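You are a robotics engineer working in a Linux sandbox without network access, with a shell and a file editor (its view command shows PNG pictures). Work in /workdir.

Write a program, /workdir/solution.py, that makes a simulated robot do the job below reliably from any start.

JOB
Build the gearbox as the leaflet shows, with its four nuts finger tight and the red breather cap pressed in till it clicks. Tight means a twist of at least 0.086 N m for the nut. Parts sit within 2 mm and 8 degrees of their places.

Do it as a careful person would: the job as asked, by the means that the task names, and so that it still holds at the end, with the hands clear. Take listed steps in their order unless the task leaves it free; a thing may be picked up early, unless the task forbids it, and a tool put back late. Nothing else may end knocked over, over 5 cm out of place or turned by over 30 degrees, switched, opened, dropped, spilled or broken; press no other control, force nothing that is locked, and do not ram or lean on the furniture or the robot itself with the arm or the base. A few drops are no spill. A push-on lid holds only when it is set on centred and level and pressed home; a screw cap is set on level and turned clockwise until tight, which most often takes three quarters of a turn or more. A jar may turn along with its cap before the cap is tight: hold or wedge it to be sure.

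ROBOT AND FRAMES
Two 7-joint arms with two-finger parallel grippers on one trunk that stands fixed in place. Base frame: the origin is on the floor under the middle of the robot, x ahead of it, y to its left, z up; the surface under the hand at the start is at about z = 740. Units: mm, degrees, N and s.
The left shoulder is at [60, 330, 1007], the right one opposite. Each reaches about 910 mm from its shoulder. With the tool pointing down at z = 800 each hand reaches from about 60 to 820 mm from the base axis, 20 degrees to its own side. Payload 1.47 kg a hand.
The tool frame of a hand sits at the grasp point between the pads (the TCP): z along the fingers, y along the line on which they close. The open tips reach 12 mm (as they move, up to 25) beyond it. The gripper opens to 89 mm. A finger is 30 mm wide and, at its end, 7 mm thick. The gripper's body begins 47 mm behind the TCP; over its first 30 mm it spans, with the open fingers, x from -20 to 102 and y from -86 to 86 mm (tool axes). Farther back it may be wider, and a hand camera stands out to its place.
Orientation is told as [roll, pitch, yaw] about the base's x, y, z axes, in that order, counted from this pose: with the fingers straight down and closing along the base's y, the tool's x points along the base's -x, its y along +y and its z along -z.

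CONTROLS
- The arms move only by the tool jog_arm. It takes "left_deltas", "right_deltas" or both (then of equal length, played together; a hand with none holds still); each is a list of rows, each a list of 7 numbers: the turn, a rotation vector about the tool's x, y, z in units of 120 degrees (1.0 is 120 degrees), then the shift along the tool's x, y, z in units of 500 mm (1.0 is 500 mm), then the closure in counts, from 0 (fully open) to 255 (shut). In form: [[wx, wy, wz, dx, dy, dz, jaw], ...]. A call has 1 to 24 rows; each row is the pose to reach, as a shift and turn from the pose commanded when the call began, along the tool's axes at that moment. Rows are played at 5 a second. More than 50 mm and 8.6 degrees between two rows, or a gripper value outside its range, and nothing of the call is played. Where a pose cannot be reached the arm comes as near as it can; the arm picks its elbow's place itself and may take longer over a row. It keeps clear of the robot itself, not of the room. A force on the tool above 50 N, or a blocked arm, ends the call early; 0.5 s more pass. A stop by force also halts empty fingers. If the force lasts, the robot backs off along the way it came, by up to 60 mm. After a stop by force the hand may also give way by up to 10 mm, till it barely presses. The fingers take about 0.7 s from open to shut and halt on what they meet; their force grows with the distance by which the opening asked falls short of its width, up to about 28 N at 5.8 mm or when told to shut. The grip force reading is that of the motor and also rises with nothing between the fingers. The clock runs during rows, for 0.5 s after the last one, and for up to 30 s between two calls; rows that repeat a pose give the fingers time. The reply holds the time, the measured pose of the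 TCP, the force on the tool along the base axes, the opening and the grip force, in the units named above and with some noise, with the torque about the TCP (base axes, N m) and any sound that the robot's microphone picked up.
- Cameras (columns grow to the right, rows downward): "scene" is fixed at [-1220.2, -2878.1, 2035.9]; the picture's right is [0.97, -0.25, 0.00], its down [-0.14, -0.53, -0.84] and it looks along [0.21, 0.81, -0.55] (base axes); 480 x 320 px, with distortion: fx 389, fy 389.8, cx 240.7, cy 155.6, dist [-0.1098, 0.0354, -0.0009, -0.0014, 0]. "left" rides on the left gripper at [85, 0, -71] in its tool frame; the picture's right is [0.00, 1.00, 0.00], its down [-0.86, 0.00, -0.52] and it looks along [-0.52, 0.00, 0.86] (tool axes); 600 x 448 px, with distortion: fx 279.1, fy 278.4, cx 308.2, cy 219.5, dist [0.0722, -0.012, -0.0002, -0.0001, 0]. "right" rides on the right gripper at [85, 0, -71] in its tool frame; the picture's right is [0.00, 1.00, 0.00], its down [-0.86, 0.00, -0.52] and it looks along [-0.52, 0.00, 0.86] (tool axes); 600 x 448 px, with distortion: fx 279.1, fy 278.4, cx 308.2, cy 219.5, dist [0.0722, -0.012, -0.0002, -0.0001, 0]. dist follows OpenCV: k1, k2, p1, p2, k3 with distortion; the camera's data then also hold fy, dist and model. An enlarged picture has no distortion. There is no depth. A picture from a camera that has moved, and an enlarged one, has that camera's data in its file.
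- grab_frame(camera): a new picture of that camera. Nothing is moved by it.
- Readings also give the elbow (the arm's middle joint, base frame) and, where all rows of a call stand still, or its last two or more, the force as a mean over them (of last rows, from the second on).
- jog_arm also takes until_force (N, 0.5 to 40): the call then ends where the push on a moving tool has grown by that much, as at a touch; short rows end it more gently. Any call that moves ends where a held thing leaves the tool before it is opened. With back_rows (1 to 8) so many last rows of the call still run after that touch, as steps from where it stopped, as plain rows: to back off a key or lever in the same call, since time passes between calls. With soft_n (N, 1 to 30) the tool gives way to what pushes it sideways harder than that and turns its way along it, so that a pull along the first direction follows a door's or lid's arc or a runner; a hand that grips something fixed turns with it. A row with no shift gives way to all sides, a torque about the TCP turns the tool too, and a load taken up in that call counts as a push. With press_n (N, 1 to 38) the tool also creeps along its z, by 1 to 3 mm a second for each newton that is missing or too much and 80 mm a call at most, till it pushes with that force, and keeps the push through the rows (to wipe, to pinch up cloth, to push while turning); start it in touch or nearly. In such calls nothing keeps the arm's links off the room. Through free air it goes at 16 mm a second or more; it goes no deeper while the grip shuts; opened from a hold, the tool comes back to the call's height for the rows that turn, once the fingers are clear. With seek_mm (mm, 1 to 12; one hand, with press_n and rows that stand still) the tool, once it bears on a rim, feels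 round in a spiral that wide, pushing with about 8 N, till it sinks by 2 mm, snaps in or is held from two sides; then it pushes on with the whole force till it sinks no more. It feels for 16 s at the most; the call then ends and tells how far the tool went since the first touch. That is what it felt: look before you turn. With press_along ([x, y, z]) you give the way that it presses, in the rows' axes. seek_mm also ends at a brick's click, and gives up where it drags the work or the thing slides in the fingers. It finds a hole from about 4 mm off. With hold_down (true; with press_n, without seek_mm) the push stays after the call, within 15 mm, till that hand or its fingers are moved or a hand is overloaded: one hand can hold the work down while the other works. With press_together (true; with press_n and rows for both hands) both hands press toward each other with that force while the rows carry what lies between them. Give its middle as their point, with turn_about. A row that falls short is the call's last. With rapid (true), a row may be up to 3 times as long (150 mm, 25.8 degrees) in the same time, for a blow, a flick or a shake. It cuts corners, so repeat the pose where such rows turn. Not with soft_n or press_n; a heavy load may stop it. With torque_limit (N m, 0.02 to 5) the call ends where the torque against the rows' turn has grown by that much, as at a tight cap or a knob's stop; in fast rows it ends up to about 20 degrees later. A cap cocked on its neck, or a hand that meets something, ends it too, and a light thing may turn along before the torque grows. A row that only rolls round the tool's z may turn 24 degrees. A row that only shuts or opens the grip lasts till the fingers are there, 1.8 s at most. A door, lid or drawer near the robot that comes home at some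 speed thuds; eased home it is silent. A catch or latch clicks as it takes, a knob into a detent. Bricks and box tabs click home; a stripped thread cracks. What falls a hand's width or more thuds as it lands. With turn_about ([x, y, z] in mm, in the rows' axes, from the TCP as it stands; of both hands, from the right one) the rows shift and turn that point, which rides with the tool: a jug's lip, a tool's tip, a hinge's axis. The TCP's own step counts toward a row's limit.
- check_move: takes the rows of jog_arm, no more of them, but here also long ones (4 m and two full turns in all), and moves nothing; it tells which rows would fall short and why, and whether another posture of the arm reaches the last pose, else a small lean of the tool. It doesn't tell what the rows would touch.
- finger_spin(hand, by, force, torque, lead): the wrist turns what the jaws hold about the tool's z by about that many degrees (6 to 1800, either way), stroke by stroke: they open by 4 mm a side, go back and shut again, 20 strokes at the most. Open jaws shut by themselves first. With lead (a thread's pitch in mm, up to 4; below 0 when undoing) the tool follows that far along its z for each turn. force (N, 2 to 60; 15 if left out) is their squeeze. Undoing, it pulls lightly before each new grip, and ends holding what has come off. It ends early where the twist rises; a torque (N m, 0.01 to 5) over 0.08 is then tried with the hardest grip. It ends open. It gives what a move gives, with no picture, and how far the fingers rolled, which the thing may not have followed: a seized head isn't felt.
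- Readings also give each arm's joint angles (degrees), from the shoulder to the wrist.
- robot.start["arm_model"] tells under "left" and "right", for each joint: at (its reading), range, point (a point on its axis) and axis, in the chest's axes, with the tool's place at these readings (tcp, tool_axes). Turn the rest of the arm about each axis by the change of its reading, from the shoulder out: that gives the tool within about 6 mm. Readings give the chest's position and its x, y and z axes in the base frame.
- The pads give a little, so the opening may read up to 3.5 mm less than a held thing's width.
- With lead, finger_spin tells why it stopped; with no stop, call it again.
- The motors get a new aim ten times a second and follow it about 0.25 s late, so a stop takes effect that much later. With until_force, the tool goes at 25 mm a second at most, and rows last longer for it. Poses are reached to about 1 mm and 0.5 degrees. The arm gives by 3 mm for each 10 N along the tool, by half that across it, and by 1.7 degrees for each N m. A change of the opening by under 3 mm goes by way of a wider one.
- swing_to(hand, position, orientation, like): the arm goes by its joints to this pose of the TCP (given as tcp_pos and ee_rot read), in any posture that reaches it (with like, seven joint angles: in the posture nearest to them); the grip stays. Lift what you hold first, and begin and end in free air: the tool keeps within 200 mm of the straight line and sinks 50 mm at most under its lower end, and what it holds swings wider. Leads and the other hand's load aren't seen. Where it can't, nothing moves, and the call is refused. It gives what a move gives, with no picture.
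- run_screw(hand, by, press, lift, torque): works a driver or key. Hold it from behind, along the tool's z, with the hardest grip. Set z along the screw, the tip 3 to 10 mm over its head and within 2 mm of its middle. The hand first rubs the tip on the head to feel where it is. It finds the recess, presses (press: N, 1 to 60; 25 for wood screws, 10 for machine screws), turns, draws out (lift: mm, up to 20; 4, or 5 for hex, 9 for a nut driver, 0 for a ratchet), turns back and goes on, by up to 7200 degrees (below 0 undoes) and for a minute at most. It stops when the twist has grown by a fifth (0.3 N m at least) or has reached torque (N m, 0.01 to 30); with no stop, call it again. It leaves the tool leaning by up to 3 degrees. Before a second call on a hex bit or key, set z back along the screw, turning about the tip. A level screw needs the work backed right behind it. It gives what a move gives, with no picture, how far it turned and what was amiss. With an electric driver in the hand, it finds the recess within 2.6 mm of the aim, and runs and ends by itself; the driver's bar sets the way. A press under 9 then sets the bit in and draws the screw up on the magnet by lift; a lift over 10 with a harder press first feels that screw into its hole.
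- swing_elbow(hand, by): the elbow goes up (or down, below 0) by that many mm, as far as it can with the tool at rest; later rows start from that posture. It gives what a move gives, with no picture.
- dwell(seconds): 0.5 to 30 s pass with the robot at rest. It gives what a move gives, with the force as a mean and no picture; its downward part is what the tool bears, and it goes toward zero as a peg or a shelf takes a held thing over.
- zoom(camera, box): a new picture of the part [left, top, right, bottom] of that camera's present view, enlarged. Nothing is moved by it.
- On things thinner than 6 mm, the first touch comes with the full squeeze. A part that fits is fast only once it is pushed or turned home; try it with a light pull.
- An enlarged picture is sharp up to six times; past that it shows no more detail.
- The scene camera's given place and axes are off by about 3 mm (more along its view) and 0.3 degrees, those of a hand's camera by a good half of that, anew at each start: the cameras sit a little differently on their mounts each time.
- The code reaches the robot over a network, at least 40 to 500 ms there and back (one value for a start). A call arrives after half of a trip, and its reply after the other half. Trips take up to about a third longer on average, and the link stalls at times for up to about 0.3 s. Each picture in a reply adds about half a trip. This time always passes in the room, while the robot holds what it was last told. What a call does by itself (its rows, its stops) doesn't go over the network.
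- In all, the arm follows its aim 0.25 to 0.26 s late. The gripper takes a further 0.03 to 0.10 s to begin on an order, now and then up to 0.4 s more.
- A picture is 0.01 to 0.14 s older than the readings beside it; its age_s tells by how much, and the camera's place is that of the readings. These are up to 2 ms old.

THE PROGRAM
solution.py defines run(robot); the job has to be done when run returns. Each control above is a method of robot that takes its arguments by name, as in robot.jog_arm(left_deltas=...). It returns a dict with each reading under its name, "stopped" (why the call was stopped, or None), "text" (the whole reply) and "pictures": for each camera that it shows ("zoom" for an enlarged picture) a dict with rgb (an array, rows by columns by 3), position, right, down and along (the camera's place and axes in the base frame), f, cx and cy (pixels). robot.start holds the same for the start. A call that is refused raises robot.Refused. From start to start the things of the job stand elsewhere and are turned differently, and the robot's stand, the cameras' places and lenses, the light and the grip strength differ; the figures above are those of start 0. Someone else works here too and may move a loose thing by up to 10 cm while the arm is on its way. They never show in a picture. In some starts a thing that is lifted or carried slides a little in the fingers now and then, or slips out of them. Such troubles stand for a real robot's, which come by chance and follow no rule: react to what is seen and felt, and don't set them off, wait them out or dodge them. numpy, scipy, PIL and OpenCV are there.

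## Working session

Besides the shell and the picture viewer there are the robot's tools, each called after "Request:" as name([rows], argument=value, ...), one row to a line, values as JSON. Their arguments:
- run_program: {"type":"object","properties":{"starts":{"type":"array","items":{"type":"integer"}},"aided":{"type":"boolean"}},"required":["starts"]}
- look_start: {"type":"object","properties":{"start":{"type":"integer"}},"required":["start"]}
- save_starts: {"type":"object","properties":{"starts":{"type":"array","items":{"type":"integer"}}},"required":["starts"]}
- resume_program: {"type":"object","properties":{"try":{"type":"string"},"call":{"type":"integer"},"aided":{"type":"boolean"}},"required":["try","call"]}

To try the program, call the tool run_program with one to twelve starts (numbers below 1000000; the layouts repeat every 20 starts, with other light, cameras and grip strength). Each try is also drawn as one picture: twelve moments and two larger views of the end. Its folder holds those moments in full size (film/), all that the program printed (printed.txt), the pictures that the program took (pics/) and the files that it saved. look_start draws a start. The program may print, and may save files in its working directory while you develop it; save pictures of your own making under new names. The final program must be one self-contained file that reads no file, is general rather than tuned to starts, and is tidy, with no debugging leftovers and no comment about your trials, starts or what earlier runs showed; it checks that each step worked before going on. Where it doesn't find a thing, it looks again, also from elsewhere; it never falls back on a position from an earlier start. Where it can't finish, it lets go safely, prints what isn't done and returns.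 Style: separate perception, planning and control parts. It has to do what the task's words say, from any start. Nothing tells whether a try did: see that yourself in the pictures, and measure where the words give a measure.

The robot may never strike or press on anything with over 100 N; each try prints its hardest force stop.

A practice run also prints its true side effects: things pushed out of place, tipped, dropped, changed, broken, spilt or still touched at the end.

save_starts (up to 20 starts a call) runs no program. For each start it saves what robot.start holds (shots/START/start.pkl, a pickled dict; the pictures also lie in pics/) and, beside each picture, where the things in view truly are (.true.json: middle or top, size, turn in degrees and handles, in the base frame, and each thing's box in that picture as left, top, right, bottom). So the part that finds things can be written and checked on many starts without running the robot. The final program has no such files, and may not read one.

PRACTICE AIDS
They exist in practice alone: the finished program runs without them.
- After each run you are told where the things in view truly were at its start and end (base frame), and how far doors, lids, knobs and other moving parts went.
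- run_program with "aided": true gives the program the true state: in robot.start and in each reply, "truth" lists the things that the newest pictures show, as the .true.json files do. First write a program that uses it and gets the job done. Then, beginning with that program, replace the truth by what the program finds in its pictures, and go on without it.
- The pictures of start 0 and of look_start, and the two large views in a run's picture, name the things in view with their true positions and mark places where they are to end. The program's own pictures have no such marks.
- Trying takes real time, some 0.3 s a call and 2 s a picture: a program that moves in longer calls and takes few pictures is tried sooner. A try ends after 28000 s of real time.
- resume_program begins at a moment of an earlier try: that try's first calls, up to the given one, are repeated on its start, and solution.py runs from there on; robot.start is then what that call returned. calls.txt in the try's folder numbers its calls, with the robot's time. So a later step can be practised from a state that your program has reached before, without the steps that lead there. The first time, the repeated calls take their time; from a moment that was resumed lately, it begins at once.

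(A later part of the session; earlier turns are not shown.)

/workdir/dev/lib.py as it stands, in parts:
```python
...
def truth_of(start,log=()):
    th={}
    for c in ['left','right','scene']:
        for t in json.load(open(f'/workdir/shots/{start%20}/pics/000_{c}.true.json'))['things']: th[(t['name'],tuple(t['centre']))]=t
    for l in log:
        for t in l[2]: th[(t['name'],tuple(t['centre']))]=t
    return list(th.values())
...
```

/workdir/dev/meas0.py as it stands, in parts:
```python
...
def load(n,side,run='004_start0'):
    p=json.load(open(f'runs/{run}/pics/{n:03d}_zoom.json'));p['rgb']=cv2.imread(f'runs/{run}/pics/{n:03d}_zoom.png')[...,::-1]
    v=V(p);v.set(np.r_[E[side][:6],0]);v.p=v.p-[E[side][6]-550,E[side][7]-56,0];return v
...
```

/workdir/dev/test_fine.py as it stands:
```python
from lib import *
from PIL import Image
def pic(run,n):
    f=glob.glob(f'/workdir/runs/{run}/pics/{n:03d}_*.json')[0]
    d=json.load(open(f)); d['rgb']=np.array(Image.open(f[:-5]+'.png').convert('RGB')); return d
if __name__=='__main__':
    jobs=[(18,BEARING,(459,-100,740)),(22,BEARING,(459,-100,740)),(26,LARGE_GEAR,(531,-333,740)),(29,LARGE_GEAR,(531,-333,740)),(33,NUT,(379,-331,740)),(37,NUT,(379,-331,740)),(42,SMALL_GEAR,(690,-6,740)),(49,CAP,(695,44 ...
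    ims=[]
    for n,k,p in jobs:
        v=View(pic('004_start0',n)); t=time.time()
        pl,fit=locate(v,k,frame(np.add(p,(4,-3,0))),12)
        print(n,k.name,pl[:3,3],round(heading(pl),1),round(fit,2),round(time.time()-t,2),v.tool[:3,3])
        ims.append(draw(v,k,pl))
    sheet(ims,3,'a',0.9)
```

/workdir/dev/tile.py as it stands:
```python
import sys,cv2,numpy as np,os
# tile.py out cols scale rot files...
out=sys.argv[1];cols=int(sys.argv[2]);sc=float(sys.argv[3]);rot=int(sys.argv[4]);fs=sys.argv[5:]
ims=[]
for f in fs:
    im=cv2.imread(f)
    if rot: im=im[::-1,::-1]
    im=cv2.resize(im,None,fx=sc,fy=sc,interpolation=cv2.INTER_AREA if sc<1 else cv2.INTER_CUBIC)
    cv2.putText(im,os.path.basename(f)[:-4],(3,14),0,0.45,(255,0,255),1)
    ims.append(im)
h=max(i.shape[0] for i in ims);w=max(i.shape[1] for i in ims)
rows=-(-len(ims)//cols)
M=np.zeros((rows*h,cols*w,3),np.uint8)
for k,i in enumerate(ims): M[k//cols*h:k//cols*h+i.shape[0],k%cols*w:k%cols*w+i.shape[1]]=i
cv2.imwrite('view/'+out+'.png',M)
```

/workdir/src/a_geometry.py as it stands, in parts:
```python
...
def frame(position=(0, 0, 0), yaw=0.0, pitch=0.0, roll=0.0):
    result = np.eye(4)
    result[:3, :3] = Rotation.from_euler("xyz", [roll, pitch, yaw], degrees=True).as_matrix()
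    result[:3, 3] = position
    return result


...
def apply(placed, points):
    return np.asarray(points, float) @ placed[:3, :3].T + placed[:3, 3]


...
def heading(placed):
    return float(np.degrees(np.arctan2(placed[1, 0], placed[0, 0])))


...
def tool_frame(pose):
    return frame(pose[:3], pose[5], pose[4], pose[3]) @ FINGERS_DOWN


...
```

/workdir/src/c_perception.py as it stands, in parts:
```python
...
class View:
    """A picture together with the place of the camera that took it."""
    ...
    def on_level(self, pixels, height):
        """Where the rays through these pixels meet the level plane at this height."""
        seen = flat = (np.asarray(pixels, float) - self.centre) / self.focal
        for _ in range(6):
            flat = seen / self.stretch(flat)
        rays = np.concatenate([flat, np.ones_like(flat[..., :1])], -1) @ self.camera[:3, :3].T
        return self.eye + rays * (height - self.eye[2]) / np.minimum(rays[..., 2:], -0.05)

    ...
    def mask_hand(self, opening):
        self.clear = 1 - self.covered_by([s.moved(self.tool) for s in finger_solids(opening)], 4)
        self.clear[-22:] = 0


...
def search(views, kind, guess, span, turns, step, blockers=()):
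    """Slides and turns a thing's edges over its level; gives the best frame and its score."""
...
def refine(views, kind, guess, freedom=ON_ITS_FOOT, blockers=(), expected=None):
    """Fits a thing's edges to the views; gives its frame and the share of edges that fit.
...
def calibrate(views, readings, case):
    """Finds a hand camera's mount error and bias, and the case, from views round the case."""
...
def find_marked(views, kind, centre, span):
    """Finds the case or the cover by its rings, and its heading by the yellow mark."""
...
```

View /workdir/view/a.png

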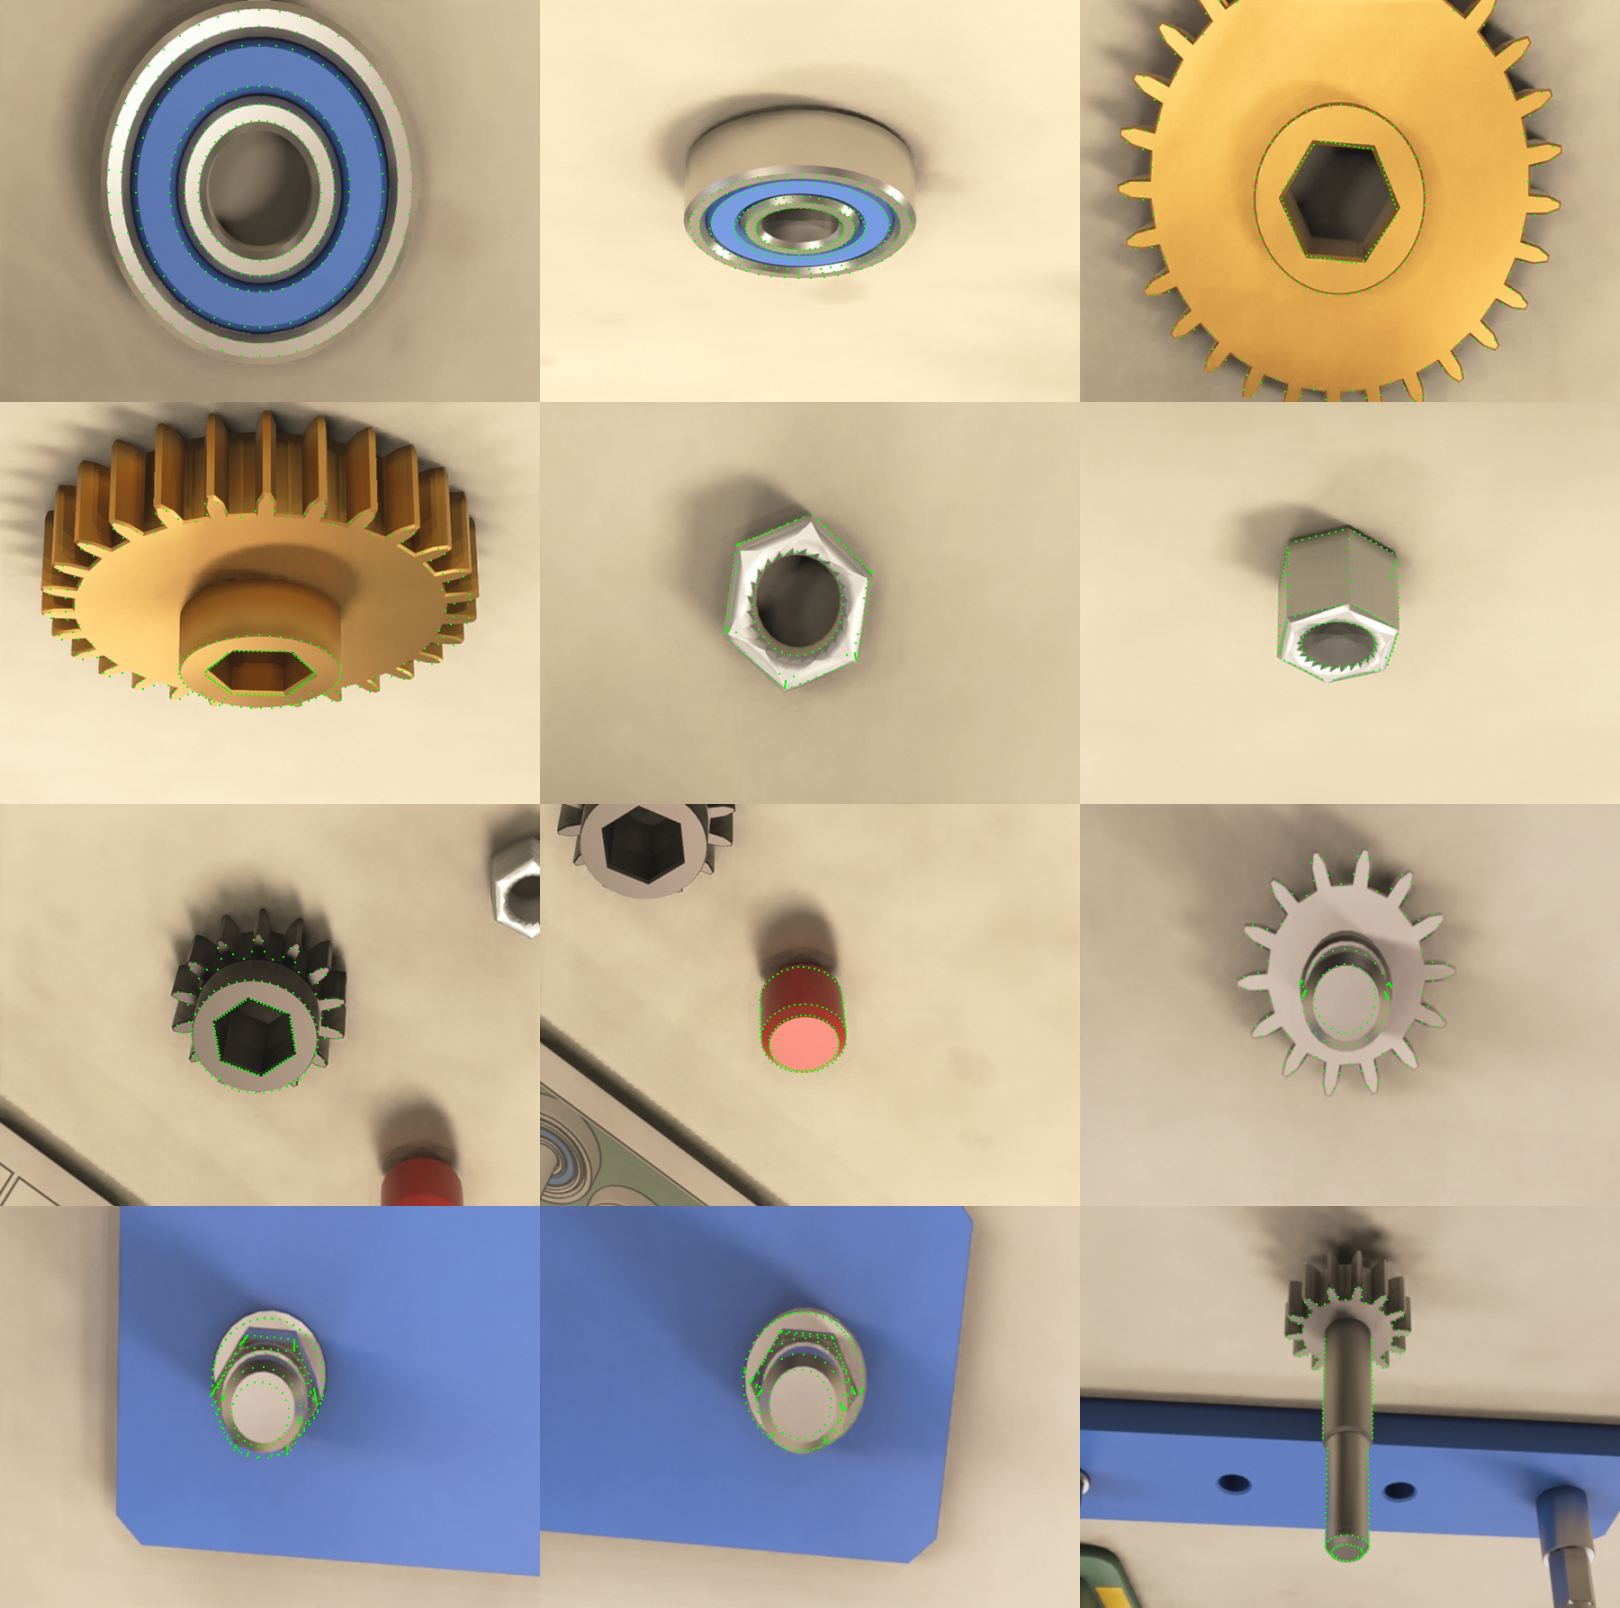

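```bash
cd /workdir && cat > dev/facts.py <<'EOF'
from lib import *
for s in range(20):
    tr=truth_of(s)
    g=lambda n:[t for t in tr if t['name']==n]
    print(s,len(tr),sorted(set(t['foot_top_z'][0] for t in tr)),[(t['name'][:7],t['centre'][:2],t['yaw']) for t in tr if t['name'] not in ('ball bearing','nut','large gear','small gear','short shaft','long shaft','pinion shaft')])
st=pickle.load(open('shots/0/start.pkl','rb'))
print(st['arm_model']['right'])
print(st.keys())
EOF
python3 dev/facts.py; python3 dev/tile.py a 2 1 0 runs/004_start0/pics/005_zoom.png runs/004_start0/pics/011_zoom.png runs/004_start0/pics/090_zoom.png runs/004_start0/pics/094_zoom.png
```

```text
0 16 [740.0, 745.0] [('gearbox', [657.0, 401.0], -110.0)]
1 16 [740.0, 745.0] [('gearbox', [577.0, 270.0], -83.0)]
2 16 [740.0, 745.0] [('gearbox', [604.0, 250.0], 155.0)]
3 16 [740.0, 745.0] [('gearbox', [595.0, 413.0], 15.0)]
4 16 [740.0, 745.0] [('gearbox', [580.0, 314.0], -174.0)]
5 16 [740.0] [('gearbox', [613.0, 338.0], 159.0), ('breathe', [456.0, 345.0], 122.0)]
6 16 [740.0, 745.0] [('gearbox', [686.0, 247.0], -152.0)]
7 16 [740.0, 745.0] [('gearbox', [620.0, 274.0], 81.0)]
8 16 [740.0, 745.0] [('gearbox', [530.0, 229.0], 114.0)]
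9 13 [740.0, 745.0] [('gearbox', [569.0, 274.0], -137.0), ('breathe', [471.0, 135.0], 67.0), ('shaft b', [394.0, 222.0], -77.0), ('gear ca', [400.0, -50.0], -90.0), ('leaflet', [721.0, -138.0], -100.0)]
10 16 [740.0, 745.0] [('gearbox', [458.0, 248.0], 45.0), ('breathe', [250.0, 175.0], 56.0)]
11 16 [740.0, 745.0] [('gearbox', [528.0, 113.0], 35.0)]
12 16 [740.0, 745.0] [('gearbox', [608.0, 204.0], 80.0)]
13 16 [740.0, 745.0] [('gearbox', [469.0, 202.0], 133.0), ('gear ca', [400.0, -50.0], -90.0)]
14 16 [740.0, 745.0] [('gearbox', [535.0, 256.0], -88.0)]
15 16 [740.0, 745.0] [('gearbox', [678.0, 280.0], 95.0)]
16 16 [740.0, 745.0] [('gearbox', [495.0, 231.0], -19.0)]
17 16 [740.0, 745.0] [('gearbox', [658.0, 441.0], -83.0)]
18 16 [740.0, 745.0] [('gearbox', [584.0, 345.0], -1.0)]
19 16 [740.0, 745.0] [('gearbox', [509.0, 111.0], 90.0), ('breathe', [386.0, 268.0], 62.0), ('shaft b', [318.0, 146.0], -87.0)]
{'at': [81.63, -32.44, -45.86, 115.54, -22.65, 88.46, -138.73], 'range': [[-175.0, 175.0], [-116.0, 118.0], [-175.0, 175.0], [-3.0, 181.0], [-175.0, 175.0], [-95.0, 178.0], [-175.0, 175.0]], 'point': [[60.0, -330.0, 0.0], [60.0, -330.0, 0.0], [37.1, -485.5, 247.3], [78.9, -460.5, 266.9], [357.4, -255.9, 329.2], [357.4, -255.9, 329.2], [414.5, -205.7, 232.2]], 'axis': [[0.0, 0.0, 1.0], [-0.9893, 0.1456, 0.0], [-0.0781, -0.5307, 0.8439], [-0.6008, 0.7006, 0.385], [0.7515, 0.6592, -0.0268], [-0.6594, 0.7518, 0.0], [0.0001, 0.0, -1.0]], 'slides': [False, False, False, False, False, False, False], 'tcp': [414.5, -205.7, 82.4], 'tool_axes': [[-1.0, 0.0002, -0.0001], [0.0002, 1.0, 0.0], [0.0001, 0.0, -1.0]]}
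dict_keys(['stopped', 'text', 'clock', 'left_tcp_pos', 'left_ee_rot', 'left_wrist_force', 'left_ft_torque', 'left_width', 'left_gripper_force', 'left_joint angles', 'left_elbow', 'right_tcp_pos', 'right_ee_rot', 'right_wrist_force', 'right_ft_torque', 'right_width', 'right_gripper_force', 'right_joint angles', 'right_elbow', 'chest position', 'chest axes', 'pictures', 'arm_model'])
```

View /workdir/view/a.png

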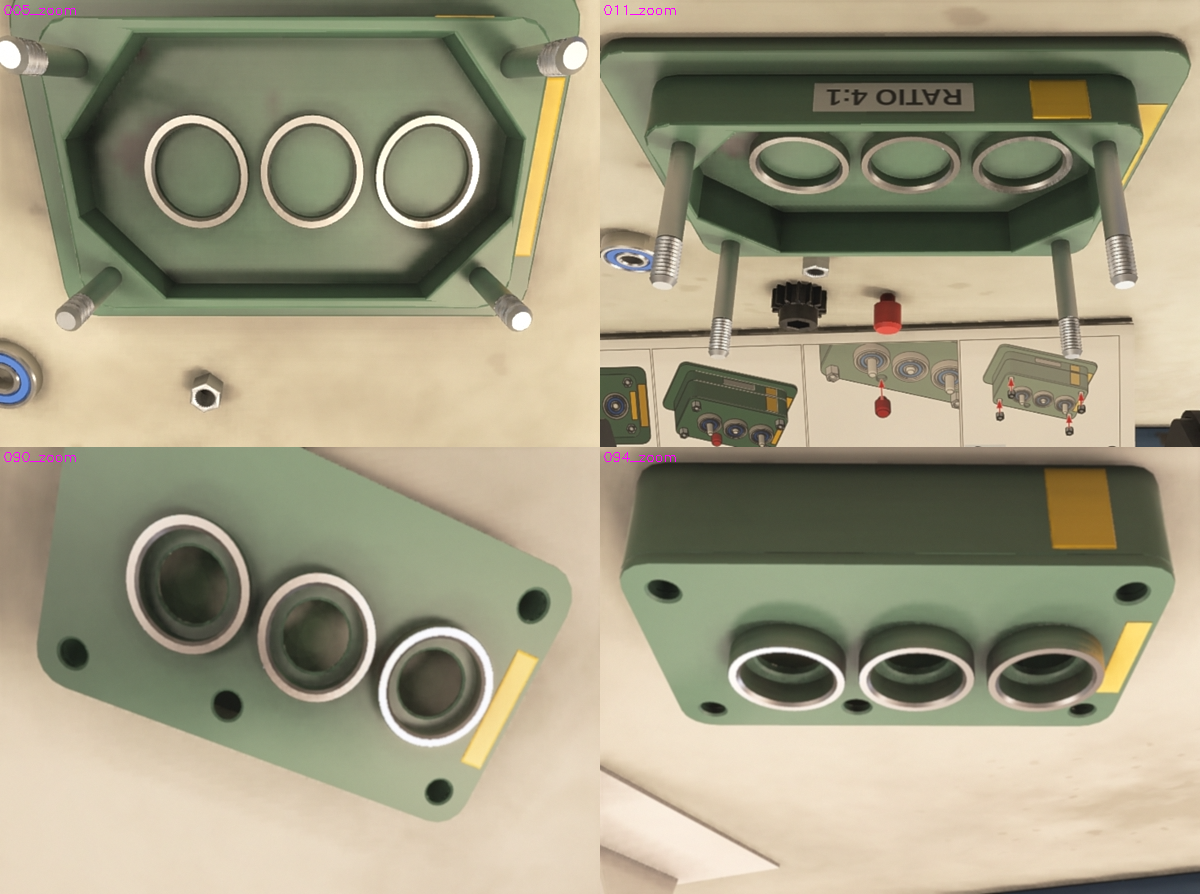

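```bash
cd /workdir && cat > dev/m2.py <<'EOF'
from lib import *
from test_fine import pic
v=View(pic('004_start0',5))
pl,s=search([v],CASE,frame((550,0,740)),15,np.arange(-3,3.1,.75),.5)
pl,fit=refine([v],CASE,pl,np.array([5,5,3,.5,.5,3.]))
print(pl[:3,3],heading(pl),s,fit)
P=[(133,32),(462,32),(524,135),(508,218),(430,298),(162,298),(80,218),(66,136)]
print(apply(np.linalg.inv(pl),v.on_level(np.array(P,float),pl[2,3]+28)))
for st in (0,1,9):
    log=pickle.load(open(f'runs/005_start{st}/log.pkl','rb'))
    for side in ('left','right'):
        L=[l for l in log if l[0]=='cal' and l[1]==side]
        views=[View(l[3]) for l in L]
        tools=[tool_frame(np.r_[l[2][side+'_tcp_pos'],l[2][side+'_ee_rot']]) for l in L]
        c={0:(550,0),1:(500,0),9:(400,-50)}[st]
        sv=[View(l[3]) for l in log if l[0]=='survey']
        for q in sv:q.mask_hand(89)
        case=find_marked(sv,CASE,(500,20),170)
        t=time.time();r=calibrate(views,tools,case.placed)
        print(st,side,len(L),r and (r[0],r[1],r[2][:3,3],heading(r[2])),time.time()-t)
EOF
python3 dev/m2.py
```

```text
[550.24   5.02 740.01] -0.06827801851122575 0.47846669736115827 0.5425692200660706
[[-40.93  -6.77  27.94]
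 [-41.05  93.2   27.96]
 [-13.43 117.48  28.01]
 [ 12.32 116.93  28.05]
 [ 40.79  92.78  28.08]
 [ 40.93  -8.07  28.06]
 [ 12.51 -33.36  28.01]
 [-12.95 -32.96  27.97]]
marked gear case 0.6900582843356662 [np.float32(0.5), np.float32(0.0)] [547.2  48.4 740. ] 0.0
0 left 5 (array([ 0.27,  0.58,  0.67, -0.26,  0.02,  0.08]), array([-0.31,  0.05,  0.23]), array([549.73,  49.75, 740.  ]), -0.08361874516038377) 1.1853952407836914
marked gear case 0.6900582843356662 [np.float32(0.5), np.float32(0.0)] [547.2  48.4 740. ] 0.0
0 right 5 (array([ 1.21, -1.02,  0.31, -0.18,  0.09,  0.12]), array([ 0.5 , -0.93, -0.31]), array([549.69,  49.77, 740.  ]), -0.1362948644740155) 1.1854112148284912
marked gear case 0.7569680743747287 [np.float32(0.5), np.float32(0.0)] [548.8  52.4 740. ] 0.0
1 left 5 (array([-1.89,  0.57, -0.43, -0.18, -0.01,  0.24]), array([0.03, 0.41, 0.23]), array([549.85,  49.92, 740.  ]), -0.12302482897626119) 1.2270352840423584
marked gear case 0.7569680743747287 [np.float32(0.5), np.float32(0.0)] [548.8  52.4 740. ] 0.0
1 right 5 (array([-0.38,  0.  ,  3.37,  0.06, -0.26, -0.29]), array([-0.66, -0.92, -0.32]), array([549.81,  50.21, 740.  ]), 0.19869544316483898) 1.1849558353424072
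marked gear case 0.801665465037028 [np.float32(0.23214285), np.float32(0.0)] [397.6 -49.2 740. ] 0.0
9 left 5 (array([-0.02, -0.48, -0.28,  0.01,  0.05,  0.16]), array([0.27, 0.15, 0.  ]), array([399.97, -49.8 , 740.  ]), -0.1583381926706132) 1.1708784103393555
marked gear case 0.801665465037028 [np.float32(0.23214285), np.float32(0.0)] [397.6 -49.2 740. ] 0.0
9 right 5 (array([ 0.05,  1.37,  3.17, -0.03, -0.13, -0.21]), array([-0.8 ,  0.05, -0.35]), array([399.99, -49.68, 740.  ]), 0.15620145681669825) 1.1886184215545654
```

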